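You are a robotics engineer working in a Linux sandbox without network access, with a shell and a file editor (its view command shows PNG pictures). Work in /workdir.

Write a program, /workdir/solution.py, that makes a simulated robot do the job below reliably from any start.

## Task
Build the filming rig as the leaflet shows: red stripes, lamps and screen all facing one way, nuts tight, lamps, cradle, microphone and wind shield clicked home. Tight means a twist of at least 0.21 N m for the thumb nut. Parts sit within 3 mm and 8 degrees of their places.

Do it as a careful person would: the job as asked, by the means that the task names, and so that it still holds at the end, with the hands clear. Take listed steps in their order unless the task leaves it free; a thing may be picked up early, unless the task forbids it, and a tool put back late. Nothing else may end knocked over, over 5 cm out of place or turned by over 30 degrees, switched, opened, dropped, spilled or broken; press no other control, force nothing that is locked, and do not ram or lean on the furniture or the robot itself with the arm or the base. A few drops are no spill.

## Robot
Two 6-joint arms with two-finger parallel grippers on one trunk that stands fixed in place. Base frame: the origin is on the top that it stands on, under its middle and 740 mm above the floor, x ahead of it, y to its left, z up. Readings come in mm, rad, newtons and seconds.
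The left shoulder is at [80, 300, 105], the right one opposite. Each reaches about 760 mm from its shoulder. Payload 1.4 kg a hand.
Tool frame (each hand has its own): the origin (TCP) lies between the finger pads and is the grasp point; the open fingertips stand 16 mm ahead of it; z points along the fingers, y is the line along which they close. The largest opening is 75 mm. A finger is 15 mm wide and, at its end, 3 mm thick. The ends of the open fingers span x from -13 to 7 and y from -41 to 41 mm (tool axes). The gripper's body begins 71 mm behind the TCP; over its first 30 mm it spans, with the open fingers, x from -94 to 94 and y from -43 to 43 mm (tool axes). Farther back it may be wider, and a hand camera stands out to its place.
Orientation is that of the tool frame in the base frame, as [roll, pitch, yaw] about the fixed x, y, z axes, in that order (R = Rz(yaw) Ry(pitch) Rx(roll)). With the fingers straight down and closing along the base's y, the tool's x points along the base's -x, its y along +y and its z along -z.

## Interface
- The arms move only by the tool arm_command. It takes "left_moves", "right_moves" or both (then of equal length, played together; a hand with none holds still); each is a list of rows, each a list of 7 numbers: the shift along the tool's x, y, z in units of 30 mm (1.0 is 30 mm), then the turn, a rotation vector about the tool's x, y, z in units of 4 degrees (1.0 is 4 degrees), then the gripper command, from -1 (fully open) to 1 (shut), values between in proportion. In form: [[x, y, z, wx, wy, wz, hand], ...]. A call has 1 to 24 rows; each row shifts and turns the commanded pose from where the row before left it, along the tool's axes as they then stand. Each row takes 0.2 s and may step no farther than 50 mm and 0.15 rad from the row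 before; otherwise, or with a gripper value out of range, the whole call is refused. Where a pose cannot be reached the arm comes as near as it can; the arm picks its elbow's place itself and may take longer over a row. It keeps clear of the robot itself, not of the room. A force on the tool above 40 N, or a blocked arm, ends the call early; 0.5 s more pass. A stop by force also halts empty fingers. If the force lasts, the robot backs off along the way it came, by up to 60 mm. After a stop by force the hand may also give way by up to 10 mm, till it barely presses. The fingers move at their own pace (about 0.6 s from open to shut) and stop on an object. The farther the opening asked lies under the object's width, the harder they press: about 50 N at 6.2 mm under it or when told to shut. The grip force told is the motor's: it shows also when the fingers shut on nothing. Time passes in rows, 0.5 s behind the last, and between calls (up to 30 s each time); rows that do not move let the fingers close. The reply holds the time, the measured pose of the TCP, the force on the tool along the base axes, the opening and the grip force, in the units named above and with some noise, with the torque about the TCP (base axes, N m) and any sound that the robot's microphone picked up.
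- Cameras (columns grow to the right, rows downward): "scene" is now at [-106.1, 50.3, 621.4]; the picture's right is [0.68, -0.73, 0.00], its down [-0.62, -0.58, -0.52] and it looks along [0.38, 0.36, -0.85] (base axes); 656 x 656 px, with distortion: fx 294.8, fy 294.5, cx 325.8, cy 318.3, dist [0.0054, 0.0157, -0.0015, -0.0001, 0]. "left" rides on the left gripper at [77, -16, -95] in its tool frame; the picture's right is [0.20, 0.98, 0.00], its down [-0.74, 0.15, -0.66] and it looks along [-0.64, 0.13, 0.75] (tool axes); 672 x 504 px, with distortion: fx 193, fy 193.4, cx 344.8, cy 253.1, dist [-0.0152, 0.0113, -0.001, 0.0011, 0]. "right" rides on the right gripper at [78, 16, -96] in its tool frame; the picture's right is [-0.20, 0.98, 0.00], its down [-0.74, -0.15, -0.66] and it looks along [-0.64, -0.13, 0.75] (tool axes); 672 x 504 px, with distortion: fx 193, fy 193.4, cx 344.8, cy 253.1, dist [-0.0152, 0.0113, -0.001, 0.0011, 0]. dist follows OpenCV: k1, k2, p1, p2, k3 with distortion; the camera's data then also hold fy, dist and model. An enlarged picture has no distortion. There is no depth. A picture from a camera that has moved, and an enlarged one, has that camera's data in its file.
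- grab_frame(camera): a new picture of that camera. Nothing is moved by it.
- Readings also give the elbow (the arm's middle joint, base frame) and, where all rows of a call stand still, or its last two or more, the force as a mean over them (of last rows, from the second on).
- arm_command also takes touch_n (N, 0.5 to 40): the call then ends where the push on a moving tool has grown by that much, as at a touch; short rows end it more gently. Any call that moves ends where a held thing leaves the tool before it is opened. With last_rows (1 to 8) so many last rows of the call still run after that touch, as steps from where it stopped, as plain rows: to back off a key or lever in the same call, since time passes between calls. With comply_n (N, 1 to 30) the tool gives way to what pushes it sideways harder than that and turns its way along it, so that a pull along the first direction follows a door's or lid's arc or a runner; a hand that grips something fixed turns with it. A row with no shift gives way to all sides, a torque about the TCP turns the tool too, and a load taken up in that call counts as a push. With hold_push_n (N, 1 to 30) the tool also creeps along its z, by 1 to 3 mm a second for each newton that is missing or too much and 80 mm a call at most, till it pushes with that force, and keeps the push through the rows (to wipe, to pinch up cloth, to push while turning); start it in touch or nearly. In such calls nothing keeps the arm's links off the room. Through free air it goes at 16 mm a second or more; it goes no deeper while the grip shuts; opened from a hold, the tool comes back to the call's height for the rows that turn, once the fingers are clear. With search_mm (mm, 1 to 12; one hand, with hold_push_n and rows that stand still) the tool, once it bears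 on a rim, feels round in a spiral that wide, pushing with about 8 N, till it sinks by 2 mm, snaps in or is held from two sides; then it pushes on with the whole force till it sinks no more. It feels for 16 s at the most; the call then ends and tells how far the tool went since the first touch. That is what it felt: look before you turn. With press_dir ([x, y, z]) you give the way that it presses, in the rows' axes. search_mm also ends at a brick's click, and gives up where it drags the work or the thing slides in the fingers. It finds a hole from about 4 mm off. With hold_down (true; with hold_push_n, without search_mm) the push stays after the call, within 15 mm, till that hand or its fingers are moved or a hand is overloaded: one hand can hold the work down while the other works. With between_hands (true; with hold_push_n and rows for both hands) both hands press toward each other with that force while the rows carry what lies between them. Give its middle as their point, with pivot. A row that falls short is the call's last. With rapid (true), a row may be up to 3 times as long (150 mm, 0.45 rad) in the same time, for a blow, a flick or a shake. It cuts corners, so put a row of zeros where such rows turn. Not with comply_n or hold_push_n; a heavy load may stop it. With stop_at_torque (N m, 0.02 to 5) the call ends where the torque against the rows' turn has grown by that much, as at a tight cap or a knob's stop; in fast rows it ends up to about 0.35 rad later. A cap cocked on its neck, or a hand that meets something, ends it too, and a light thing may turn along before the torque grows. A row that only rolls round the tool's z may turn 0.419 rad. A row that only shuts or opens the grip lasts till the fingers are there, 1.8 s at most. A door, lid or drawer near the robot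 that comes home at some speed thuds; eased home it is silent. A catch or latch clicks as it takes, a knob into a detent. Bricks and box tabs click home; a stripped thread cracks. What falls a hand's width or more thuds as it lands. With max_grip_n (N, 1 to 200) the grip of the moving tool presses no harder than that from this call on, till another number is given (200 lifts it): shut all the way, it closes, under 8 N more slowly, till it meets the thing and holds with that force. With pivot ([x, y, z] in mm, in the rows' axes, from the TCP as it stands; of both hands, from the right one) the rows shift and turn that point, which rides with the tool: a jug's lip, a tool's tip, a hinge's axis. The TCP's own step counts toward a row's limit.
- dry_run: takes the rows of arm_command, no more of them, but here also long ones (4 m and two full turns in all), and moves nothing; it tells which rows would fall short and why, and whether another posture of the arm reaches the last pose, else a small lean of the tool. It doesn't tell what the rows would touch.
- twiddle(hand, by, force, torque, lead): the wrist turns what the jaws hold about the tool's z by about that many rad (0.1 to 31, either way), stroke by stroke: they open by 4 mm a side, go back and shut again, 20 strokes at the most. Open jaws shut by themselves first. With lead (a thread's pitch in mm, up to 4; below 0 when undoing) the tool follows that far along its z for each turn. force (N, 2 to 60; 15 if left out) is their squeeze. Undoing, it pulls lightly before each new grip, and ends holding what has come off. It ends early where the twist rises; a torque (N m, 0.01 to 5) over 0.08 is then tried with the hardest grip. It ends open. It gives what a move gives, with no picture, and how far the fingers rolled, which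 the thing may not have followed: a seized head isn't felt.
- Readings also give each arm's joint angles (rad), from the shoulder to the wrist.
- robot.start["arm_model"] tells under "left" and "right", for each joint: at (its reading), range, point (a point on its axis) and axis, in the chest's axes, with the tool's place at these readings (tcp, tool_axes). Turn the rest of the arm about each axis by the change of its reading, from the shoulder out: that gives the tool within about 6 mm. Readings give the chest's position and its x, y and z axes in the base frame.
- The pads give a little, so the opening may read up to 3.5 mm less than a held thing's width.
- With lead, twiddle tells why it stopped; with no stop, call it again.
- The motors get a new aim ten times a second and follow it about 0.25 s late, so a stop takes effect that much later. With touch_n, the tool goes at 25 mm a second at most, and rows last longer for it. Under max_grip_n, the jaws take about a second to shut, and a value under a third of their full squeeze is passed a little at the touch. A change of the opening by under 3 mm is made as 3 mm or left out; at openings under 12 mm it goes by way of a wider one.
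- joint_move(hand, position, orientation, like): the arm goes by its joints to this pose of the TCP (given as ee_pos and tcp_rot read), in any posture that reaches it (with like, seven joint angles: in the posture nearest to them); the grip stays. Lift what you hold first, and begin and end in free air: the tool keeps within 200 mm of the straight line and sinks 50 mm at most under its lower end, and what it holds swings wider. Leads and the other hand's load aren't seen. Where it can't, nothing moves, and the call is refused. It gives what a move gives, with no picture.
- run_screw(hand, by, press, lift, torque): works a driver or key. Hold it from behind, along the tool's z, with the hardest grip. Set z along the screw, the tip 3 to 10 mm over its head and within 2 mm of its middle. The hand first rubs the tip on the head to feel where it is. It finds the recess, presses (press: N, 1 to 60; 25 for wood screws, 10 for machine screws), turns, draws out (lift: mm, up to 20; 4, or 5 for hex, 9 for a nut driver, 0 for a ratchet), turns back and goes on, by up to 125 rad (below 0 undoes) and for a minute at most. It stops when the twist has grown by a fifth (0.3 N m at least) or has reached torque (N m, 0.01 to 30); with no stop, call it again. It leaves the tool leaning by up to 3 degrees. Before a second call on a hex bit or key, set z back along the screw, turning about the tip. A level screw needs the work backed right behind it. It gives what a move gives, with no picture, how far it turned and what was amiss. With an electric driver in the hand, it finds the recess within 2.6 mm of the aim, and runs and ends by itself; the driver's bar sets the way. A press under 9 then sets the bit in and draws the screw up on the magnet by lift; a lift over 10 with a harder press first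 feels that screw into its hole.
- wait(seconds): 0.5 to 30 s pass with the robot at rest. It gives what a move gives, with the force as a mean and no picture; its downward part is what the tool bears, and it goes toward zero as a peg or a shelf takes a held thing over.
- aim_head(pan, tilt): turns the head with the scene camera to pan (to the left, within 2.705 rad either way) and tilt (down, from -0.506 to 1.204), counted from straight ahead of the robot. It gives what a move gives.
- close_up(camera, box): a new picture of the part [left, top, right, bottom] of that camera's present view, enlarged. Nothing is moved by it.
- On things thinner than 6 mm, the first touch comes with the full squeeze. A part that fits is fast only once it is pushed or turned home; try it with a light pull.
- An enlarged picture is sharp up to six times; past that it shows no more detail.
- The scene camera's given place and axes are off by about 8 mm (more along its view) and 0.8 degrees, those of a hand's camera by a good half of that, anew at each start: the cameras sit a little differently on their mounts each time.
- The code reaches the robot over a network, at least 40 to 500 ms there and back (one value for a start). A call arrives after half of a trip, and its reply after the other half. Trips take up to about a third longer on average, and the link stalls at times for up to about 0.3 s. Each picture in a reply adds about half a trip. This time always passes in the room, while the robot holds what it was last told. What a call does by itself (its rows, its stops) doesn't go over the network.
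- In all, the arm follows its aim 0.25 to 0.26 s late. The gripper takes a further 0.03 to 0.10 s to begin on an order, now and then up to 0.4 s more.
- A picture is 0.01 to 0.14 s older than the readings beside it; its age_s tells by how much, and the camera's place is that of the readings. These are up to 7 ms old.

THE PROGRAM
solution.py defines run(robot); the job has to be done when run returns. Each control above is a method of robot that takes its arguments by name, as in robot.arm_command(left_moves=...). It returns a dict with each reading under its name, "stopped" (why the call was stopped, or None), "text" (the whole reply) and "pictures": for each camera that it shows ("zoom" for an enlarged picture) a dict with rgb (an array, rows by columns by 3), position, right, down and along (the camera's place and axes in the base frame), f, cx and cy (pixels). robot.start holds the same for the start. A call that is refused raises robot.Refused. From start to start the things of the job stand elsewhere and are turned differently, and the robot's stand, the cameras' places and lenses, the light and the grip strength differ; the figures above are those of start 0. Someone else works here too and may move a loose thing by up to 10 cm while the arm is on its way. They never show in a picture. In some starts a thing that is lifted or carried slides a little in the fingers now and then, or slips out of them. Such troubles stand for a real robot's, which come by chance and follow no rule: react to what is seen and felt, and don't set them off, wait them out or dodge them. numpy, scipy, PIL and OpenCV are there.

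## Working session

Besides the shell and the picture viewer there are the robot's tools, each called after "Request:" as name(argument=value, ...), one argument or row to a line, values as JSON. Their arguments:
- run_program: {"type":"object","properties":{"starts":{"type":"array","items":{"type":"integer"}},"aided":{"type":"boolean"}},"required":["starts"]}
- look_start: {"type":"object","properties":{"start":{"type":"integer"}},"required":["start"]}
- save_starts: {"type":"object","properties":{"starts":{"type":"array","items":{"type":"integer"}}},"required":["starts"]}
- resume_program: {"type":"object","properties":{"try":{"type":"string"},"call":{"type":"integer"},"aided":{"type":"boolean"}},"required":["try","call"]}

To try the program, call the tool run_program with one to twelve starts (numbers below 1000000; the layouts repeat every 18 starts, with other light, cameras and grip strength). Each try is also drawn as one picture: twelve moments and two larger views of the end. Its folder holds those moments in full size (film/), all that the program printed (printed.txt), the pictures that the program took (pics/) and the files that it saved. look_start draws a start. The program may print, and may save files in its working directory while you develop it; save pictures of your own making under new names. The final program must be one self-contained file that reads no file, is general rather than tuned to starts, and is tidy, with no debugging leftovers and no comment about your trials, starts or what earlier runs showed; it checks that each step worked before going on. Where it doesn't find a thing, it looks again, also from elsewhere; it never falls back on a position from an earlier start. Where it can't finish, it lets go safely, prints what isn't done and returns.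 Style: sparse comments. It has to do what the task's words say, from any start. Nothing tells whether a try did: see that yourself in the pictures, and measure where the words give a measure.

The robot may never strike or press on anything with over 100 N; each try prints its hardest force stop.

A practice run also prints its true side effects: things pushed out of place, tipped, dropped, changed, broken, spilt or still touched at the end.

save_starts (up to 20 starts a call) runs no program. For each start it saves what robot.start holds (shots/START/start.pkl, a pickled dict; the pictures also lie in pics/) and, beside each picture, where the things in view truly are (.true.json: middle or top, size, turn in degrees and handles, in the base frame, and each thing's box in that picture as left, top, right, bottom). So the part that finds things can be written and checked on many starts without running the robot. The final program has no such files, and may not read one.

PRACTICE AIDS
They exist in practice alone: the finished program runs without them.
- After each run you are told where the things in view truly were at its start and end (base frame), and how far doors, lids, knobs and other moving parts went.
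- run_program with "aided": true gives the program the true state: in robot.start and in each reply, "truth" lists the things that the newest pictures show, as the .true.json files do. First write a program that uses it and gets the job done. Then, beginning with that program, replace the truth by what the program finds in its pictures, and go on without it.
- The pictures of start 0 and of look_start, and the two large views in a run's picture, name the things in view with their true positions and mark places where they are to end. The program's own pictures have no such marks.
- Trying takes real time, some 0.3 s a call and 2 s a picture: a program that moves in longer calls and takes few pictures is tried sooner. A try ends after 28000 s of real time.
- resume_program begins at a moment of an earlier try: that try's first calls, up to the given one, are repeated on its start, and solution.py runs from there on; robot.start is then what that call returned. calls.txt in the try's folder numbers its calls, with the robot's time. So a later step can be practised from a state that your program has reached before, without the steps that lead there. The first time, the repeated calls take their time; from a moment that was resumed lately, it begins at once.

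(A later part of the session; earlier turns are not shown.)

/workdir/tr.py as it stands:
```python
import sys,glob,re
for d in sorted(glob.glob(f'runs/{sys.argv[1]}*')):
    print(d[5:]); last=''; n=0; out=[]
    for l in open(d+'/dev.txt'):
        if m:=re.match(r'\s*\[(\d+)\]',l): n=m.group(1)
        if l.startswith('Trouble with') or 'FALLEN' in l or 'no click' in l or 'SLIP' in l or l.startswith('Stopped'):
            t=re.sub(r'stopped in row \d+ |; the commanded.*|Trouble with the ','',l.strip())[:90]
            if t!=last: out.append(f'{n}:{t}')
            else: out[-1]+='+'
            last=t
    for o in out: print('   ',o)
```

Request:
run_program(
  starts=[3,9,8,7,13,10,14,16],
  aided=true,
)

```text
start 3: the program ran to its end; ended at 1244 s after 800 calls; force stops 0; side effects: none; picture: runs/025_start3/film.png
truly, at the start (base frame, mm): rig base middle [240.0, 400.0, 61.0], turned 90.0 degrees; cross bar middle [406.0, 391.0, 7.0], turned 74.0 degrees; spacer tube middle [248.0, 705.0, 44.0], turned 76.0 degrees; battery pack middle [203.0, 108.0, 31.0], turned 92.0 degrees; warm filter middle [253.0, 110.0, 35.0], turned 92.0 degrees; spacer tube middle [264.0, 765.0, 44.0], turned 76.0 degrees; battery pack middle [200.0, 204.0, 31.0], turned 92.0 degrees; warm filter middle [250.0, 206.0, 35.0], turned 92.0 degrees; smartphone middle [137.0, 734.0, 40.0], turned 76.0 degrees; shutter remote middle [345.0, 73.0, 9.0], turned 92.0 degrees; thumb nut middle [384.0, 620.0, 8.0], turned 124.0 degrees; video lamp middle [139.0, 107.0, 44.0], turned 92.0 degrees; thumb nut middle [341.0, 686.0, 8.0], turned 119.0 degrees; video lamp middle [136.0, 203.0, 44.0], turned 92.0 degrees; phone cradle middle [190.0, 720.0,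 45.0], turned 76.0 degrees; stick microphone middle [233.0, 645.0, 49.0], turned 76.0 degrees
truly, at the end (base frame, mm): rig base middle [240.0, 400.0, 61.0], turned 90.0 degrees; cross bar middle [199.0, 401.0, 99.0], turned 90.0 degrees; spacer tube middle [199.0, 325.0, 52.0], turned 60.0 degrees; battery pack middle [182.0, 536.0, 155.0], turned 90.0 degrees; warm filter middle [211.0, 535.0, 151.0], turned 90.0 degrees; spacer tube middle [201.0, 475.0, 52.0], turned 60.0 degrees; battery pack middle [182.0, 265.0, 155.0], turned 90.0 degrees; warm filter middle [212.0, 266.0, 151.0], turned 90.0 degrees; smartphone middle [199.0, 401.0, 170.0], turned 90.0 degrees; shutter remote middle [271.0, 444.0, 21.0], turned 90.0 degrees; thumb nut middle [200.0, 475.0, 113.0], turned 99.0 degrees; video lamp middle [195.0, 266.0, 130.0], turned 90.0 degrees; thumb nut middle [200.0, 325.0, 113.0], turned 73.0 degrees; video lamp middle [195.0, 536.0, 130.0], turned 90.0 degrees; phone cradle middle [199.0, 401.0, 131.0], turned 90.0 degrees; wind shield middle [270.0, 350.0, 91.0], turned 165.0 degrees
finished
calls 800 pics 194 real 2276

start 9: the program ran to its end; ended at 1450 s after 853 calls; force stops 0; side effects: none; picture: runs/025_start9/film.png
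truly, at the start (base frame, mm): rig base middle [240.0, 300.0, 61.0], turned 90.0 degrees; cross bar middle [409.0, 306.0, 7.0], turned 102.0 degrees; spacer tube middle [278.0, 599.0, 44.0], turned 73.0 degrees; battery pack middle [247.0, -28.0, 31.0], turned 101.0 degrees; warm filter middle [297.0, -19.0, 35.0], turned 101.0 degrees; spacer tube middle [296.0, 659.0, 44.0], turned 73.0 degrees; battery pack middle [230.0, 67.0, 31.0], turned 101.0 degrees; warm filter middle [279.0, 76.0, 35.0], turned 101.0 degrees; smartphone middle [168.0, 633.0, 40.0], turned 73.0 degrees; shutter remote middle [436.0, 58.0, 9.0], turned 126.0 degrees; thumb nut middle [445.0, 505.0, 8.0], turned 117.0 degrees; video lamp middle [185.0, -40.0, 44.0], turned 101.0 degrees; thumb nut middle [385.0, 555.0, 8.0], turned 125.0 degrees; video lamp middle [167.0, 55.0, 44.0], turned 101.0 degrees; phone cradle middle [221.0, 617.0, 45.0], turned 73.0 degrees; stick microphone middle [261.0, 540.0, 49.0], turned 73.0 degrees
truly, at the end (base frame, mm): rig base middle [240.0, 300.0, 61.0], turned 90.0 degrees; cross bar middle [200.0, 300.0, 99.0], turned 90.0 degrees; spacer tube middle [199.0, 225.0, 52.0], turned 30.0 degrees; battery pack middle [183.0, 435.0, 155.0], turned 90.0 degrees; warm filter middle [212.0, 435.0, 151.0], turned 90.0 degrees; spacer tube middle [200.0, 375.0, 52.0], turned 75.0 degrees; battery pack middle [184.0, 165.0, 155.0], turned 90.0 degrees; warm filter middle [212.0, 165.0, 151.0], turned 89.0 degrees; smartphone middle [201.0, 299.0, 170.0], turned 90.0 degrees; shutter remote middle [270.0, 344.0, 21.0], turned 90.0 degrees; thumb nut middle [200.0, 225.0, 113.0], turned 12.0 degrees; video lamp middle [196.0, 165.0, 130.0], turned 90.0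 degrees; thumb nut middle [200.0, 375.0, 113.0], turned 99.0 degrees; video lamp middle [196.0, 435.0, 130.0], turned 90.0 degrees; phone cradle middle [200.0, 300.0, 131.0], turned 90.0 degrees; stick microphone middle [270.0, 250.0, 55.0], turned -15.0 degrees
finished
calls 853 pics 206 real 2544

start 8: the program ran to its end; ended at 630 s after 384 calls; force stops 0; side effects: none; picture: runs/025_start8/film.png
truly, at the start (base frame, mm): rig base middle [240.0, 400.0, 61.0], turned 90.0 degrees; cross bar middle [425.0, 402.0, 7.0], turned 85.0 degrees; spacer tube middle [271.0, 707.0, 44.0], turned 77.0 degrees; battery pack middle [233.0, 59.0, 31.0], turned 119.0 degrees; warm filter middle [277.0, 83.0, 35.0], turned 119.0 degrees; spacer tube middle [285.0, 767.0, 44.0], turned 77.0 degrees; battery pack middle [186.0, 142.0, 31.0], turned 119.0 degrees; warm filter middle [230.0, 167.0, 35.0], turned 119.0 degrees; smartphone middle [159.0, 733.0, 40.0], turned 77.0 degrees; shutter remote middle [369.0, 94.0, 9.0], turned 122.0 degrees; thumb nut middle [272.0, 570.0, 8.0], turned 99.0 degrees; video lamp middle [177.0, 27.0, 44.0], turned 119.0 degrees; thumb nut middle [405.0, 716.0, 8.0], turned 60.0 degrees; video lamp middle [130.0, 111.0, 44.0], turned 119.0 degrees; phone cradle middle [212.0, 720.0, 45.0], turned 77.0 degrees; stick microphone middle [257.0, 646.0, 49.0], turned 77.0 degrees
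truly, at the end (base frame, mm): rig base middle [240.0, 400.0, 61.0], turned 90.0 degrees; cross bar middle [200.0, 399.0, 99.0], turned 90.0 degrees; spacer tube middle [200.0, 324.0, 52.0], turned 60.0 degrees; battery pack middle [233.0, 59.0, 31.0], turned 119.0 degrees; warm filter middle [277.0, 83.0, 35.0], turned 119.0 degrees; battery pack middle [186.0, 142.0, 31.0], turned 119.0 degrees; warm filter middle [230.0, 167.0, 35.0], turned 119.0 degrees; smartphone middle [159.0, 733.0, 40.0], turned 77.0 degrees; shutter remote middle [271.0, 444.0, 21.0], turned 90.0 degrees; thumb nut middle [200.0, 325.0, 113.0], turned 43.0 degrees; video lamp middle [177.0, 27.0, 44.0], turned 119.0 degrees; thumb nut middle [418.0, 684.0, 8.0], turned 95.0 degrees; video lamp middle [130.0, 111.0, 44.0], turned 119.0 degrees; phone cradle middle [212.0, 720.0, 45.0], turned 77.0 degrees; stick microphone middle [270.0, 350.0, 55.0], turned 15.0 degrees; wind shield middle [270.0, 350.0, 91.0], turned 121.0 degrees
oint(B,f'{k} {seat.body.kind} done')
    ~~~~~~~~~^^^^^^
  File "/workdir/core.py", line 1755, in install
    raise Trouble(f"the {body.kind} cannot be set in")
core.Trouble: the nut cannot be set in

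calls 384 pics 91 real 1063

start 7: the program ran to its end; ended at 1339 s after 851 calls; force stops 0; side effects: none; picture: runs/025_start7/film.png
truly, at the start (base frame, mm): rig base middle [240.0, 300.0, 61.0], turned 90.0 degrees; cross bar middle [413.0, 324.0, 7.0], turned 78.0 degrees; spacer tube middle [270.0, 573.0, 44.0], turned 98.0 degrees; battery pack middle [235.0, -97.0, 31.0], turned 81.0 degrees; warm filter middle [285.0, -105.0, 35.0], turned 81.0 degrees; spacer tube middle [261.0, 635.0, 44.0], turned 98.0 degrees; battery pack middle [250.0, -2.0, 31.0], turned 81.0 degrees; warm filter middle [300.0, -10.0, 35.0], turned 81.0 degrees; smartphone middle [156.0, 556.0, 40.0], turned 98.0 degrees; shutter remote middle [392.0, -2.0, 9.0], turned 100.0 degrees; thumb nut middle [366.0, 522.0, 8.0], turned 80.0 degrees; video lamp middle [172.0, -87.0, 44.0], turned 81.0 degrees; thumb nut middle [436.0, 553.0, 8.0], turned 62.0 degrees; video lamp middle [187.0, 8.0, 44.0], turned 81.0 degrees; phone cradle middle [210.0, 564.0, 45.0], turned 98.0 degrees; stick microphone middle [279.0, 512.0, 49.0], turned 98.0 degrees
truly, at the end (base frame, mm): rig base middle [240.0, 300.0, 61.0], turned 90.0 degrees; cross bar middle [201.0, 300.0, 99.0], turned 90.0 degrees; spacer tube middle [200.0, 225.0, 52.0], turned 45.0 degrees; battery pack middle [184.0, 434.0, 155.0], turned 90.0 degrees; warm filter middle [213.0, 435.0, 151.0], turned 90.0 degrees; spacer tube middle [200.0, 376.0, 52.0], turned 90.0 degrees; battery pack middle [184.0, 165.0, 155.0], turned 90.0 degrees; warm filter middle [213.0, 164.0, 151.0], turned 90.0 degrees; smartphone middle [200.0, 299.0, 170.0], turned 90.0 degrees; shutter remote middle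 [271.0, 344.0, 21.0], turned 90.0 degrees; thumb nut middle [200.0, 225.0, 113.0], turned -18.0 degrees; video lamp middle [197.0, 165.0, 130.0], turned 90.0 degrees; thumb nut middle [200.0, 375.0, 113.0], turned 12.0 degrees; video lamp middle [197.0, 435.0, 130.0], turned 90.0 degrees; phone cradle middle [201.0, 300.0, 131.0], turned 90.0 degrees; stick microphone middle [270.0, 250.0, 55.0], turned 60.0 degrees
finished
calls 851 pics 199 real 2293

start 13: the program ran to its end; ended at 1532 s after 871 calls; force stops 0; side effects: none; picture: runs/025_start13/film.png
truly, at the start (base frame, mm): rig base middle [240.0, 350.0, 61.0], turned 90.0 degrees; cross bar middle [379.0, 334.0, 7.0], turned 85.0 degrees; spacer tube middle [255.0, 648.0, 44.0], turned 82.0 degrees; battery pack middle [200.0, -14.0, 31.0], turned 91.0 degrees; warm filter middle [250.0, -13.0, 35.0], turned 91.0 degrees; spacer tube middle [264.0, 709.0, 44.0], turned 82.0 degrees; battery pack middle [198.0, 82.0, 31.0], turned 91.0 degrees; warm filter middle [247.0, 83.0, 35.0], turned 91.0 degrees; smartphone middle [142.0, 664.0, 40.0], turned 82.0 degrees; shutter remote middle [411.0, 26.0, 9.0], turned 73.0 degrees; thumb nut middle [355.0, 567.0, 8.0], turned 105.0 degrees; video lamp middle [136.0, -15.0, 44.0], turned 91.0 degrees; thumb nut middle [394.0, 670.0, 8.0], turned 80.0 degrees; video lamp middle [134.0, 81.0, 44.0], turned 91.0 degrees; phone cradle middle [196.0, 656.0, 45.0], turned 82.0 degrees; stick microphone middle [247.0, 587.0, 49.0], turned 82.0 degrees
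truly, at the end (base frame, mm): rig base middle [240.0, 350.0, 61.0], turned 90.0 degrees; cross bar middle [200.0, 349.0, 99.0], turned 90.0 degrees; spacer tube middle [199.0, 275.0, 52.0], turned 30.0 degrees; battery pack middle [182.0, 485.0, 155.0], turned 90.0 degrees; warm filter middle [211.0, 484.0, 151.0], turned 90.0 degrees; battery pack middle [183.0, 214.0, 155.0], turned 91.0 degrees; warm filter middle [213.0, 215.0, 151.0], turned 91.0 degrees; smartphone middle [199.0, 348.0, 170.0], turned 90.0 degrees; shutter remote middle [269.0, 395.0, 21.0], turned 90.0 degrees; thumb nut middle [200.0, 275.0, 113.0], turned 42.0 degrees; video lamp middle [196.0, 214.0, 130.0], turned 91.0 degrees; thumb nut middle [200.0, 425.0, 113.0], turned 43.0 degrees; video lamp middle [195.0, 484.0, 130.0], turned 90.0 degrees; phone cradle middle [200.0, 349.0, 131.0], turned 90.0 degrees; stick microphone middle [270.0, 300.0, 55.0], turned 0.0 degrees; wind shield middle [270.0, 300.0, 91.0], turned 83.0 degrees
finished
calls 871 pics 210 real 2661

start 10: the program ran to its end; ended at 1475 s after 942 calls; force stops 0; side effects: none; picture: runs/025_start10/film.png
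truly, at the start (base frame, mm): rig base middle [240.0, 300.0, 61.0], turned 90.0 degrees; cross bar middle [373.0, 284.0, 7.0], turned 96.0 degrees; spacer tube middle [239.0, 589.0, 44.0], turned 88.0 degrees; battery pack middle [200.0, -81.0, 31.0], turned 107.0 degrees; warm filter middle [248.0, -67.0, 35.0], turned 107.0 degrees; spacer tube middle [241.0, 651.0, 44.0], turned 88.0 degrees; battery pack middle [172.0, 11.0, 31.0], turned 107.0 degrees; warm filter middle [220.0, 25.0, 35.0], turned 107.0 degrees; smartphone middle [124.0, 594.0, 40.0], turned 88.0 degrees; shutter remote middle [333.0, -42.0, 9.0], turned 68.0 degrees; thumb nut middle [312.0, 574.0, 8.0], turned 62.0 degrees; video lamp middle [139.0, -99.0, 44.0], turned 107.0 degrees; thumb nut middle [389.0, 558.0, 8.0], turned 81.0 degrees; video lamp middle [111.0, -7.0, 44.0], turned 107.0 degrees; phone cradle middle [179.0, 591.0, 45.0], turned 88.0 degrees; stick microphone middle [236.0, 527.0, 49.0], turned 88.0 degrees
truly, at the end (base frame, mm): rig base middle [240.0, 300.0, 61.0], turned 90.0 degrees; cross bar middle [200.0, 300.0, 99.0], turned 90.0 degrees; spacer tube middle [199.0, 225.0, 52.0], turned 30.0 degrees; battery pack middle [184.0, 435.0, 155.0], turned 90.0 degrees; warm filter middle [212.0, 435.0, 151.0], turned 90.0 degrees; spacer tube middle [200.0, 376.0, 52.0], turned 90.0 degrees; battery pack middle [183.0, 165.0, 155.0], turned 89.0 degrees; warm filter middle [212.0, 165.0, 151.0], turned 90.0 degrees; smartphone middle [201.0, 300.0, 170.0], turned 90.0 degrees; shutter remote middle [269.0, 344.0, 21.0], turned 90.0 degrees; thumb nut middle [200.0, 375.0, 113.0], turned 10.0 degrees; video lamp middle [196.0, 165.0, 130.0], turned 90.0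 degrees; thumb nut middle [200.0, 225.0, 113.0], turned -19.0 degrees; video lamp middle [197.0, 435.0, 130.0], turned 90.0 degrees; phone cradle middle [200.0, 300.0, 131.0], turned 90.0 degrees; stick microphone middle [270.0, 250.0, 55.0], turned -16.0 degrees
finished
calls 942 pics 224 real 2494

start 14: the program ran to its end; ended at 1349 s after 813 calls; force stops 0; side effects: none; picture: runs/025_start14/film.png
truly, at the start (base frame, mm): rig base middle [240.0, 300.0, 61.0], turned 90.0 degrees; cross bar middle [409.0, 283.0, 7.0], turned 103.0 degrees; spacer tube middle [284.0, 589.0, 44.0], turned 88.0 degrees; battery pack middle [198.0, -70.0, 31.0], turned 65.0 degrees; warm filter middle [243.0, -91.0, 35.0], turned 65.0 degrees; spacer tube middle [286.0, 651.0, 44.0], turned 88.0 degrees; battery pack middle [238.0, 17.0, 31.0], turned 65.0 degrees; warm filter middle [283.0, -4.0, 35.0], turned 65.0 degrees; smartphone middle [169.0, 593.0, 40.0], turned 88.0 degrees; shutter remote middle [432.0, -12.0, 9.0], turned 73.0 degrees; thumb nut middle [431.0, 478.0, 8.0], turned 116.0 degrees; video lamp middle [140.0, -44.0, 44.0], turned 65.0 degrees; thumb nut middle [357.0, 583.0, 8.0], turned 100.0 degrees; video lamp middle [180.0, 44.0, 44.0], turned 65.0 degrees; phone cradle middle [224.0, 591.0, 45.0], turned 88.0 degrees; stick microphone middle [282.0, 527.0, 49.0], turned 88.0 degrees
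truly, at the end (base frame, mm): rig base middle [240.0, 300.0, 61.0], turned 90.0 degrees; cross bar middle [199.0, 300.0, 99.0], turned 90.0 degrees; spacer tube middle [200.0, 224.0, 52.0], turned 30.0 degrees; battery pack middle [183.0, 435.0, 155.0], turned 90.0 degrees; warm filter middle [212.0, 436.0, 151.0], turned 89.0 degrees; spacer tube middle [201.0, 375.0, 52.0], turned 90.0 degrees; battery pack middle [183.0, 165.0, 155.0], turned 90.0 degrees; warm filter middle [212.0, 166.0, 151.0], turned 91.0 degrees; smartphone middle [199.0, 300.0, 170.0], turned 90.0 degrees; shutter remote middle [269.0, 345.0, 21.0], turned 90.0 degrees; thumb nut middle [200.0, 225.0, 113.0], turned 46.0 degrees; video lamp middle [195.0, 165.0, 130.0], turned 90.0 degrees; thumb nut middle [200.0, 375.0, 113.0], turned 40.0 degrees; video lamp middle [195.0, 436.0, 130.0], turned 90.0 degrees; phone cradle middle [199.0, 300.0, 131.0], turned 90.0 degrees; stick microphone middle [270.0, 250.0, 55.0], turned 60.0 degrees
finished
calls 813 pics 200 real 2289

start 16: the program ran to its end; ended at 1159 s after 795 calls; force stops 0; side effects: none; picture: runs/025_start16/film.png
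truly, at the start (base frame, mm): rig base middle [240.0, 400.0, 61.0], turned 90.0 degrees; cross bar middle [414.0, 421.0, 7.0], turned 93.0 degrees; spacer tube middle [244.0, 656.0, 44.0], turned 96.0 degrees; battery pack middle [238.0, 49.0, 31.0], turned 105.0 degrees; warm filter middle [286.0, 62.0, 35.0], turned 105.0 degrees; spacer tube middle [238.0, 717.0, 44.0], turned 96.0 degrees; battery pack middle [213.0, 142.0, 31.0], turned 105.0 degrees; warm filter middle [261.0, 155.0, 35.0], turned 105.0 degrees; smartphone middle [130.0, 644.0, 40.0], turned 96.0 degrees; shutter remote middle [379.0, 67.0, 9.0], turned 79.0 degrees; thumb nut middle [350.0, 598.0, 8.0], turned 58.0 degrees; video lamp middle [176.0, 33.0, 44.0], turned 105.0 degrees; thumb nut middle [432.0, 624.0, 8.0], turned 114.0 degrees; video lamp middle [151.0, 125.0, 44.0], turned 105.0 degrees; phone cradle middle [185.0, 650.0, 45.0], turned 96.0 degrees; stick microphone middle [250.0, 594.0, 49.0], turned 96.0 degrees
truly, at the end (base frame, mm): rig base middle [240.0, 400.0, 61.0], turned 90.0 degrees; cross bar middle [200.0, 399.0, 99.0], turned 90.0 degrees; spacer tube middle [199.0, 325.0, 52.0], turned 76.0 degrees; battery pack middle [184.0, 535.0, 155.0], turned 90.0 degrees; warm filter middle [213.0, 534.0, 151.0], turned 90.0 degrees; spacer tube middle [200.0, 475.0, 52.0], turned 75.0 degrees; battery pack middle [183.0, 265.0, 155.0], turned 90.0 degrees; warm filter middle [212.0, 264.0, 151.0], turned 91.0 degrees; smartphone middle [200.0, 398.0, 170.0], turned 90.0 degrees; shutter remote middle [271.0, 445.0, 21.0], turned 90.0 degrees; thumb nut middle [200.0, 325.0, 113.0], turned 10.0 degrees; video lamp middle [196.0, 264.0, 130.0], turned 90.0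 degrees; thumb nut middle [200.0, 475.0, 113.0], turned 101.0 degrees; video lamp middle [196.0, 534.0, 130.0], turned 90.0 degrees; phone cradle middle [200.0, 399.0, 131.0], turned 90.0 degrees; wind shield middle [270.0, 350.0, 91.0], turned 149.0 degrees
finished
calls 795 pics 189 real 2170
```

```bash
cd /workdir; cp core.py old/core_025.py; python3 tr.py 025 | cut -c1-200; for s in 3 9 8 7 13 10 14 16; do echo $s; ls runs/025_start$s | grep -v "^ov\|^ck" | tr '\n' ' '; done; grep -i -A12 "moving parts\|went" runs/025_start3/printed.txt | head -20
```

```text
025_start10
    90:shield: the fingers missed it.++++++
025_start13
    576:cradle: it does not go in.+
025_start14
    84:shield: the fingers missed it.
025_start16
    88:shield: the fingers missed it.
025_start3
025_start7
025_start8
    383:nut: it has slipped out.
    384:nut: the nut is not to be found.++++++
025_start9
    807:phone: it does not go in.
3
calls.txt dev.txt film film.png log.pkl pics printed.txt solution.py 9
calls.txt dev.txt film film.png log.pkl pics printed.txt solution.py 8
calls.txt dev.txt film film.png log.pkl pics printed.txt solution.py 7
calls.txt dev.txt film film.png log.pkl pics printed.txt solution.py 13
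calls.txt dev.txt film film.png log.pkl pics printed.txt solution.py 10
calls.txt dev.txt film film.png log.pkl pics printed.txt solution.py 14
calls.txt dev.txt film film.png log.pkl pics printed.txt solution.py 16
calls.txt dev.txt film film.png log.pkl pics printed.txt solution.py 
```

```bash
cd /workdir; awk '/6 nut done/{f=1} f' runs/025_start8/dev.txt | cut -c1-190 | head -90
```

```text
== [368] t=609 6 nut done
  [370] t616 pick/approach/travel at [386. 718.  47.] F [-1. -2. -1.] gap 45.2 0.1
   [371] fit nut+0 0.85 moved [ 1.  -0.3 -0. ] 1.0deg 0.1s
  [372] t618 pick/move/follow at [387. 719.  36.] F [2. 3. 0.] gap 45.2 0.0
   [373] fit nut+0 0.82 moved [-0.4 -0.5  1.2] 2.6deg 0.1s
   [373] agreement nut 0.86
   [373] agreement nut 0.86
  [374] t619 seize/move/follow at [386. 720.  24.] F [1. 1. 0.] gap 45.2 0.0
   [375] fit nut+0 0.89 moved [-0.2 -0.5 -0. ] 0.7deg 0.1s
   [375] agreement nut 0.91
   [375] agreement nut 0.91
  [376] t621 settle/move/follow at [385. 718.  17.] F [2. 1. 2.] gap 45.2 0.0
  [377] t622 settle/move/follow at [385. 718.  17.] F [ 1. -0.  0.] gap 45.2 0.1
  [378] t622 pick/seize/grip at [385. 718.  17.] F [1. 0. 0.] gap 28.1 53.8
  [379] t624 rise/move/follow at [385. 717.  34.] F [ 3.  4. -1.] gap 28.1 54.1
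   [380] fit nut+0 0.88 moved [0.3 0.2 0. ] 0.3deg 0.0s
   [382] STOP stopped in row 7 (left hand): the held thing left the tool; the commanded pose is now the measured one
  [383] t629 set_in/approach/travel at [336. 660. 112.] F [ 0. -0.  0.] gap 0.0 38.6
Trouble with the nut: it has slipped out.
  [384] t630 install/recover/grip at [336. 659. 112.] F [-0.  1.  1.] gap 11.9 0.2
Trouble with the nut: the nut is not to be found.
Trouble with the nut: the nut is not to be found.
Trouble with the nut: the nut is not to be found.
Trouble with the nut: the nut is not to be found.
Trouble with the nut: the nut is not to be found.
Trouble with the nut: the nut is not to be found.
Trouble with the nut: the nut is not to be found.
Traceback (most recent call last):
  File "solution.py", line 9, in run
    B.install(seat); checkpoint(B,f'{k} {seat.body.kind} done')
    ~~~~~~~~~^^^^^^
  File "/workdir/core.py", line 1755, in install
    raise Trouble(f"the {body.kind} cannot be set in")
core.Trouble: the nut cannot be set in

oint(B,f'{k} {seat.body.kind} done')
    ~~~~~~~~~^^^^^^
  File "/workdir/core.py", line 1755, in install
    raise Trouble(f"the {body.kind} cannot be set in")
core.Trouble: the nut cannot be set in

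calls 384 pics 91 real 1063
```

```bash
cd /workdir; awk '/1 microphone done/{f=1} /2 shield done/{f=0} f' runs/025_start10/dev.txt | grep -v "agreement\|fit base" | cut -c1-170 | head -75; for s in 3 9 8 7 13 14 16; do awk '/1 microphone done/{f=1} /2 shield done/{f=0} f' runs/025_start$s/dev.txt | grep "seize/grip" | cut -c1-170; done
```

```text
== [80] t=150 1 microphone done
  [82] t156 pick/approach/travel at [232. 123.  71.] F [-0.  0. -0.] gap 49.7 0.2
   [83] fit shield+0 0.66 moved [ 0.7  2.6 -2.1] 0.3deg 0.1s
  [84] t158 pick/move/follow at [231. 122.  61.] F [-0. -0.  1.] gap 49.7 0.0
   [85] fit shield+0 0.88 moved [0.3 0.6 0.7] 0.1deg 0.1s
   [85] fit shield+0 0.89 moved [-0.4  1.1 -0.5] 0.1deg 0.1s
  [86] t160 seize/move/follow at [231. 122.  27.] F [ 1. -0.  1.] gap 49.7 0.1
   [87] fit shield+0 0.90 moved [0.6 0.9 0.1] 0.1deg 0.1s
  [88] t161 settle/move/follow at [231. 123.  23.] F [ 0. -1.  0.] gap 49.7 0.1
  [89] t162 settle/move/follow at [231. 122.  23.] F [-0.  0. -0.] gap 49.7 0.0
  [90] t163 pick/seize/grip at [232. 125.  22.] F [-2.  1.  1.] gap 34.6 0.1
Trouble with the shield: the fingers missed it.
  [91] t164 install/recover/grip at [231. 124.  22.] F [-0.  0. -2.] gap 46.3 0.2
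  [92] t166 rise/move/follow at [231. 124.  59.] F [-0.  0. -2.] gap 46.3 0.1
  [94] t169 pick/approach/travel at [232. 125.  68.] F [ 3. -2. -0.] gap 50.4 0.1
   [95] fit shield+0 0.69 moved [ 1.  -0.1 -1.8] 0.2deg 0.1s
  [96] t171 pick/move/follow at [232. 125.  63.] F [ 1. -1.  0.] gap 50.4 0.0
   [97] fit shield+0 0.88 moved [-0.2 -0.4  0.6] 0.1deg 0.0s
  [98] t173 seize/move/follow at [232. 125.  29.] F [-0. -0.  1.] gap 50.4 0.1
   [99] fit shield+0 0.89 moved [0.6 0.1 0.4] 0.1deg 0.0s
  [100] t174 settle/move/follow at [233. 124.  25.] F [ 0. -0.  1.] gap 50.4 0.1
  [101] t175 settle/move/follow at [231. 125.  23.] F [-2.  1. -0.] gap 50.4 0.0
  [102] t176 pick/seize/grip at [231. 126.  23.] F [0. 0. 0.] gap 34.3 0.0
Trouble with the shield: the fingers missed it.
  [103] t178 install/recover/grip at [231. 125.  23.] F [ 1.  0. -0.] gap 46.8 0.1
  [104] t180 rise/move/follow at [230. 127.  61.] F [ 1. -0. -1.] gap 46.8 0.1
  [106] t182 pick/approach/travel at [231. 126.  67.] F [ 1.  0. -1.] gap 49.7 0.0
   [107] fit shield+0 0.68 moved [ 0.7 -1.1 -1.9] 0.2deg 0.1s
  [108] t184 pick/move/follow at [232. 124.  65.] F [ 0. -0.  1.] gap 49.7 0.0
   [109] fit shield+0 0.88 moved [-0.  -0.4  0.5] 0.1deg 0.1s
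  [110] t186 seize/move/follow at [232. 124.  28.] F [ 1. -0.  1.] gap 49.7 0.2
   [111] fit shield+0 0.89 moved [0.2 0.3 0.5] 0.4deg 0.1s
  [112] t188 settle/move/follow at [231. 125.  25.] F [-0. -0.  1.] gap 49.7 0.0
  [113] t189 pick/seize/grip at [231. 126.  23.] F [-1.  1. -0.] gap 39.6 0.0
Trouble with the shield: the fingers missed it.
  [114] t190 install/recover/grip at [231. 126.  23.] F [-1.  0. -0.] gap 51.6 0.1
  [115] t192 rise/move/follow at [231. 126.  61.] F [ 0.  0. -1.] gap 51.6 0.1
  [117] t194 pick/approach/travel at [232. 125.  67.] F [-1.  1. -1.] gap 51.6 0.0
   [118] fit shield+0 0.72 moved [ 0.7 -0.9 -1.9] 0.4deg 0.1s
  [119] t197 pick/move/follow at [232. 124.  64.] F [ 2. -1.  0.] gap 51.6 0.1
   [120] fit shield+0 0.88 moved [ 0.1 -1.   0.6] 0.1deg 0.0s
  [121] t199 seize/move/follow at [232. 125.  29.] F [ 2. -2.  1.] gap 51.6 0.0
   [122] fit shield+0 0.89 moved [-0.   0.4  0.5] 0.1deg 0.0s
  [123] t200 settle/move/follow at [231. 125.  24.] F [0. 0. 1.] gap 51.6 0.1
  [124] t202 pick/seize/grip at [231. 125.  23.] F [ 2. -1.  2.] gap 33.1 1.5
Trouble with the shield: the fingers missed it.
  [125] t203 install/recover/grip at [230. 126.  23.] F [ 0. -0. -1.] gap 45.4 0.0
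  [126] t205 rise/move/follow at [229. 126.  60.] F [-0.  0. -2.] gap 45.4 0.1
  [128] t207 pick/approach/travel at [230. 125.  68.] F [ 1. -2. -1.] gap 50.4 0.1
   [129] fit shield+0 0.72 moved [ 0.5 -0.8 -1.6] 0.9deg 0.1s
  [130] t210 pick/move/follow at [232. 124.  64.] F [-0. -1.  0.] gap 50.4 0.0
   [131] fit shield+0 0.89 moved [ 0.7 -0.6  0.4] 0.3deg 0.1s
  [132] t212 seize/move/follow at [232. 124.  29.] F [ 1. -1.  1.] gap 50.4 0.1
   [133] fit shield+0 0.89 moved [0.7 0.9 0.3] 0.1deg 0.0s
  [134] t213 settle/move/follow at [231. 126.  24.] F [-1.  2. -0.] gap 50.4 0.1
  [135] t214 pick/seize/grip at [231. 125.  24.] F [ 1. -1.  2.] gap 40.3 0.0
Trouble with the shield: the fingers missed it.
  [136] t215 install/recover/grip at [231. 126.  24.] F [-1.  0. -1.] gap 52.3 0.0
  [137] t217 rise/move/follow at [231. 126.  61.] F [-1.  0. -1.] gap 52.3 0.0
  [139] t220 pick/approach/travel at [230. 126.  67.] F [ 1.  0. -1.] gap 49.2 0.1
   [140] fit shield+0 0.58 moved [-0.8 -0.5 -0. ] 0.0deg 0.1s
  [141] t222 pick/move/follow at [231. 125.  63.] F [ 1. -1.  1.] gap 49.2 0.0
   [142] fit shield+0 0.87 moved [ 1.1 -0.9  0.1] 0.2deg 0.1s
  [143] t224 seize/move/follow at [233. 125.  30.] F [-1.  1.  1.] gap 49.2 0.1
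   [144] fit shield+0 0.89 moved [ 0.2  0.3 -0.3] 0.1deg 0.0s
  [145] t225 settle/move/follow at [232. 125.  24.] F [1. 0. 1.] gap 49.2 0.1
  [146] t226 pick/seize/grip at [230. 125.  24.] F [-1.  1.  0.] gap 39.4 0.1
Trouble with the shield: the fingers missed it.
  [147] t227 install/recover/grip at [231. 125.  24.] F [-0.  1. -1.] gap 51.4 0.1
  [148] t229 rise/move/follow at [230. 126.  61.] F [-0. -0. -1.] gap 51.4 0.1
  [150] t231 pick/approach/travel at [231. 125.  67.] F [-1.  0.  0.] gap 51.4 0.0
   [151] fit shield+0 0.67 moved [ 0.5 -0.7 -1.7] 0.1deg 0.1s
  [152] t233 pick/move/follow at [232. 125.  63.] F [0. 0. 1.] gap 51.4 0.1
   [153] fit shield+0 0.88 moved [ 0.9 -0.4  0.4] 0.1deg 0.0s
  [154] t235 seize/move/follow at [232. 125.  30.] F [-0. -0.  1.] gap 51.4 0.1
  [87] t148 pick/seize/grip at [330. 175.  24.] F [ 2. -1.  0.] gap 32.1 7.2
  [88] t163 pick/seize/grip at [360.  66.  23.] F [-0.  0.  0.] gap 32.9 11.7
  [85] t150 pick/seize/grip at [374. 185.  23.] F [ 3. -2.  1.] gap 30.2 3.6
  [88] t140 pick/seize/grip at [408. 110.  21.] F [-4.  3. -0.] gap 32.5 3.5
  [108] t200 pick/seize/grip at [435.  78.  26.] F [-5.  2.  0.] gap 32.9 6.3
  [84] t146 pick/seize/grip at [388.  88.  23.] F [ 1. -0.  0.] gap 34.4 0.0
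  [96] t159 pick/seize/grip at [387.  89.  23.] F [1. 1. 0.] gap 32.8 5.6
  [88] t135 pick/seize/grip at [386. 197.  21.] F [-4.  1. -1.] gap 35.5 0.0
  [100] t147 pick/seize/grip at [388. 197.  21.] F [-4.  2. -0.] gap 32.6 4.8
```

```bash
cd /workdir; for s in 8 7 9; do awk '/1 microphone done/{f=1} /2 shield done/{f=0} f' runs/025_start$s/dev.txt | awk '/seize\/grip/{f=1} f' | grep -v "agreement\|fit base" | cut -c1-170; done | head -90
```

```text
  [85] t150 pick/seize/grip at [374. 185.  23.] F [ 3. -2.  1.] gap 30.2 3.6
  [86] t151 rise/move/follow at [374. 185.  34.] F [-0. -0. -1.] gap 24.1 8.2
   [87] fit shield+0 0.86 moved [ 0.6  0.2 -0.2] 0.9deg 0.1s
  [89] t157 set_in/approach/travel at [255. 351. 136.] F [2. 1. 1.] gap 24.1 8.5 OFF [-0.  -0.2 42.3] [-0.3  0.2 -0.1]
   [90] fit shield+0 0.92 moved [ 0.1 -0.  -0.1] 0.3deg 0.0s
  [91] t160 line_up/move/follow at [255. 352. 124.] F [-0. -1. -1.] gap 31.0 27.8 OFF [ 0.4 -0.5 30.9] [-0.1 -0.4  0.2]
   [92] fit shield+0 0.83 moved [-0.7 -0.   2.2] 2.4deg 0.1s
  [93] t162 line_up/move/follow at [255. 352. 118.] F [-2. -1. -1.] gap 32.5 8.5 OFF [-0.3  0.5 26.4] [-0.  -0.2  0. ]
   [94] fit shield+0 0.91 moved [ 0.2 -0.  -0.1] 0.4deg 0.0s
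  [95] t164 line_up/move/follow at [256. 353. 117.] F [-0. -1. -1.] gap 32.5 7.9 OFF [ 0.3  0.3 25.4] [ 0.2 -0.3  0. ]
  [96] t165 lower/move/follow at [256. 353. 108.] F [ 1. -1.  1.] gap 32.5 8.2 OFF [ 0.7  0.3 17. ] [ 0.2 -0.1  0. ]
  [97] t167 lower/move/follow at [257. 352.  99.] F [-0. -1.  2.] gap 32.5 8.4 OFF [ 0.7 -0.5  8.1] [ 0.1  0.  -0. ]
  [98] t168 lower/move/follow at [256. 352.  95.] F [ 0. -0.  3.] gap 32.5 8.5 OFF [ 0.3 -0.4  3.4] [ 0.2 -0.1 -0. ]
  [99] t169 set_in/move/follow at [257. 352.  94.] F [-1. -0.  6.] gap 32.5 8.4 OFF [ 0.8 -0.5  2.5] [ 0.2 -0.1 -0. ]
  [100] t170 set_in/move/follow at [256. 352.  95.] F [ 2. -0.  1.] gap 32.5 8.4 OFF [-0.3 -0.5  4. ] [ 0.2  0.  -0. ]
  [101] t171 set_in/let_go/grip at [256. 352.  95.] F [-1. -0. -0.] gap 43.5 0.1
  [102] t173 rise/move/follow at [256. 352. 135.] F [ 0. -0. -1.] gap 43.5 0.1
  [106] t179 finish/press_on/travel at [253. 351. 144.] F [ 3. -0.  3.] gap 43.5 0.0
  [108] t180 finish/press_on/grip at [252. 351. 143.] F [1. 1. 0.] gap 1.2 0.2
  [109] t181 settle/move/follow at [253. 352. 138.] F [0. 1. 0.] gap 1.2 0.0
  [110] t182 press_on/move/follow at [253. 352. 130.] F [-0.  1.  0.] gap 1.2 0.1
  [111] t184 press_on/move/follow at [253. 351. 128.] F [0. 1. 8.] gap 1.2 0.1
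  [112] t184 press_on/move/follow at [253. 353. 127.] F [-0. -0. 11.] gap 1.2 0.0
  [113] t185 press_on/move/follow at [254. 352. 127.] F [-1.  0. 16.] gap 1.2 0.1
   [114] SOUND heard snap
  [114] t186 press_on/move/follow at [253. 353. 126.] F [-0. -1. 21.] gap 1.2 0.1 heard: snap
  [115] t188 press_on/move/follow at [253. 352. 142.] F [ 0.  0. -0.] gap 1.2 0.1
  [116] t189 rise/move/follow at [252. 352. 150.] F [0. 0. 0.] gap 49.9 0.0
  [88] t140 pick/seize/grip at [408. 110.  21.] F [-4.  3. -0.] gap 32.5 3.5
  [89] t141 rise/move/follow at [408. 109.  33.] F [-1.  0. -0.] gap 26.5 5.4
   [90] fit shield+0 0.85 moved [ 0.1  0.1 -0.5] 0.4deg 0.1s
  [92] t147 set_in/approach/travel at [258. 256. 133.] F [ 1. -1.  2.] gap 26.5 5.6 OFF [-1.2  0.8 40.2] [0.5 0.5 0.2]
   [93] fit shield+0 0.91 moved [ 0.1 -0.1 -0.2] 0.2deg 0.0s
  [94] t149 line_up/move/follow at [259. 257. 124.] F [ 0. -0.  1.] gap 30.9 32.5 OFF [ 0.7  0.4 30.7] [ 0.  -0.1  0.2]
   [95] fit shield+0 0.88 moved [-1.5  0.4  3.3] 2.4deg 0.2s
  [96] t151 line_up/move/follow at [260. 257. 117.] F [ 1. -0.  0.] gap 33.5 10.1 OFF [-0.2  1.3 27.1] [-0.3 -0.2  0. ]
   [97] fit shield+0 0.91 moved [ 0.4 -0.1 -0.6] 0.2deg 0.0s
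  [98] t152 line_up/move/follow at [260. 256. 116.] F [3. 0. 1.] gap 33.5 10.0 OFF [-0.   0.3 26.1] [-0.2 -0.2  0.1]
  [99] t154 lower/move/follow at [260. 255. 108.] F [0. 0. 1.] gap 33.5 10.4 OFF [-0.2 -0.6 17.8] [-0.   0.  -0.1]
  [100] t155 lower/move/follow at [261. 255.  97.] F [ 1. -1.  1.] gap 33.5 10.2 OFF [ 0.  -1.   7.2] [-0.   0.  -0.2]
  [101] t156 lower/move/follow at [261. 255.  93.] F [1. 0. 3.] gap 33.5 10.3 OFF [-0.1 -1.1  3.4] [-0.  -0.1 -0.2]
  [102] t157 set_in/move/follow at [261. 255.  93.] F [-1. -0.  7.] gap 33.5 9.8 OFF [ 0.4 -0.7  2.6] [-0.  -0.1  0. ]
  [103] t158 set_in/move/follow at [260. 255.  94.] F [ 0. -0.  4.] gap 33.5 9.9 OFF [-0.4 -0.7  3.7] [ 0.  -0.  -0.1]
  [104] t159 set_in/let_go/grip at [260. 255.  93.] F [ 1. -1.  0.] gap 43.5 0.1
  [105] t161 rise/move/follow at [261. 255. 134.] F [ 0. -0. -1.] gap 43.5 0.1
  [109] t167 finish/press_on/travel at [259. 254. 143.] F [ 1. -1.  1.] gap 43.5 0.1
  [111] t168 finish/press_on/grip at [258. 254. 143.] F [-0.  1.  0.] gap 1.1 0.1
  [112] t169 settle/move/follow at [259. 254. 138.] F [1. 0. 1.] gap 1.1 0.0
  [113] t170 press_on/move/follow at [259. 256. 130.] F [ 1.  0. -0.] gap 1.1 0.2
  [114] t171 press_on/move/follow at [260. 256. 128.] F [2. 0. 7.] gap 1.1 0.0
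  [115] t172 press_on/move/follow at [260. 257. 127.] F [ 1. -0. 12.] gap 1.1 0.1
   [116] SOUND heard snap
  [116] t173 press_on/move/follow at [261. 257. 126.] F [-0. -0. 17.] gap 1.1 0.1 heard: snap
  [117] t174 press_on/move/follow at [259. 256. 142.] F [ 0. -0. -1.] gap 1.1 0.1
  [118] t175 rise/move/follow at [260. 257. 151.] F [ 1. -0.  1.] gap 49.7 0.1
  [88] t163 pick/seize/grip at [360.  66.  23.] F [-0.  0.  0.] gap 32.9 11.7
  [89] t164 rise/move/follow at [360.  66.  34.] F [-0.  0. -1.] gap 27.0 4.2
   [90] fit shield+0 0.85 moved [ 1.6 -0.3 -0.9] 2.8deg 0.1s
  [92] t170 set_in/approach/travel at [264. 248. 137.] F [ 0. -0.  0.] gap 27.0 4.4 OFF [ 0.7  2.1 42.1] [ 0.1  0.  -0.1]
   [93] fit shield+0 0.94 moved [-0.1 -0.2  0.1] 0.3deg 0.0s
  [94] t173 line_up/move/follow at [265. 247. 125.] F [ 0.  0. -0.] gap 30.3 24.0 OFF [ 0.4  0.3 30.5] [ 0.1  0.  -0.1]
   [95] fit shield+0 0.81 moved [-1.4  0.3  2.5] 0.8deg 0.1s
  [96] t175 line_up/move/follow at [266. 246. 121.] F [0. 0. 0.] gap 32.6 8.9 OFF [-0.1 -0.4 28.7] [ 0.1 -0.8 -0. ]
   [97] fit shield+0 0.96 moved [ 0.6 -0.3 -1.1] 1.0deg 0.2s
  [98] t177 line_up/move/follow at [265. 246. 117.] F [1. 0. 1.] gap 32.6 9.6 OFF [-0.2  0.1 24.5] [-0.1  0.4  0.1]
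  [99] t179 lower/move/follow at [266. 246. 107.] F [ 1. -0.  1.] gap 32.6 8.9 OFF [ 1.1 -0.3 13.9] [-0.2 -0.3  0.1]
  [100] t180 lower/move/follow at [266. 245.  98.] F [-0.  0. -0.] gap 32.6 8.7 OFF [ 0.5 -1.   4.9] [-0.1 -0.4 -0. ]
  [101] t181 set_in/move/follow at [267. 246.  95.] F [-2.  1.  5.] gap 32.6 9.3 OFF [ 1.5 -0.5  2.4] [-0.  -0.1  0.1]
  [102] t182 set_in/move/follow at [266. 246.  96.] F [ 2. -1.  2.] gap 32.6 8.9 OFF [ 1.  -0.8  3.3] [-0.1 -0.2  0. ]
  [103] t183 set_in/let_go/grip at [266. 245.  96.] F [1. 1. 1.] gap 43.7 0.1
  [104] t186 rise/move/follow at [267. 245. 135.] F [-1.  0. -0.] gap 43.7 0.0
  [108] t191 finish/press_on/travel at [263. 244. 143.] F [ 2. -1.  1.] gap 43.7 0.0
  [110] t194 finish/press_on/grip at [262. 244. 143.] F [ 0. -0.  1.] gap 1.5 0.1
  [111] t195 settle/move/follow at [263. 244. 138.] F [ 1. -0.  0.] gap 1.5 0.1
  [112] t196 press_on/move/follow at [263. 245. 130.] F [1. 1. 1.] gap 1.5 0.0
  [113] t197 press_on/move/follow at [263. 246. 128.] F [ 0. -0.  8.] gap 1.5 0.1
  [114] t198 press_on/move/follow at [263. 246. 128.] F [ 1. -0. 12.] gap 1.5 0.1
   [115] SOUND heard snap
  [115] t199 press_on/move/follow at [262. 246. 127.] F [ 0. -1. 15.] gap 1.5 0.0 heard: snap
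  [116] t200 press_on/move/follow at [263. 245. 145.] F [-1.  2. -1.] gap 1.5 0.0
  [117] t201 rise/move/follow at [263. 246. 155.] F [-0.  0. -1.] gap 50.0 0.1
```

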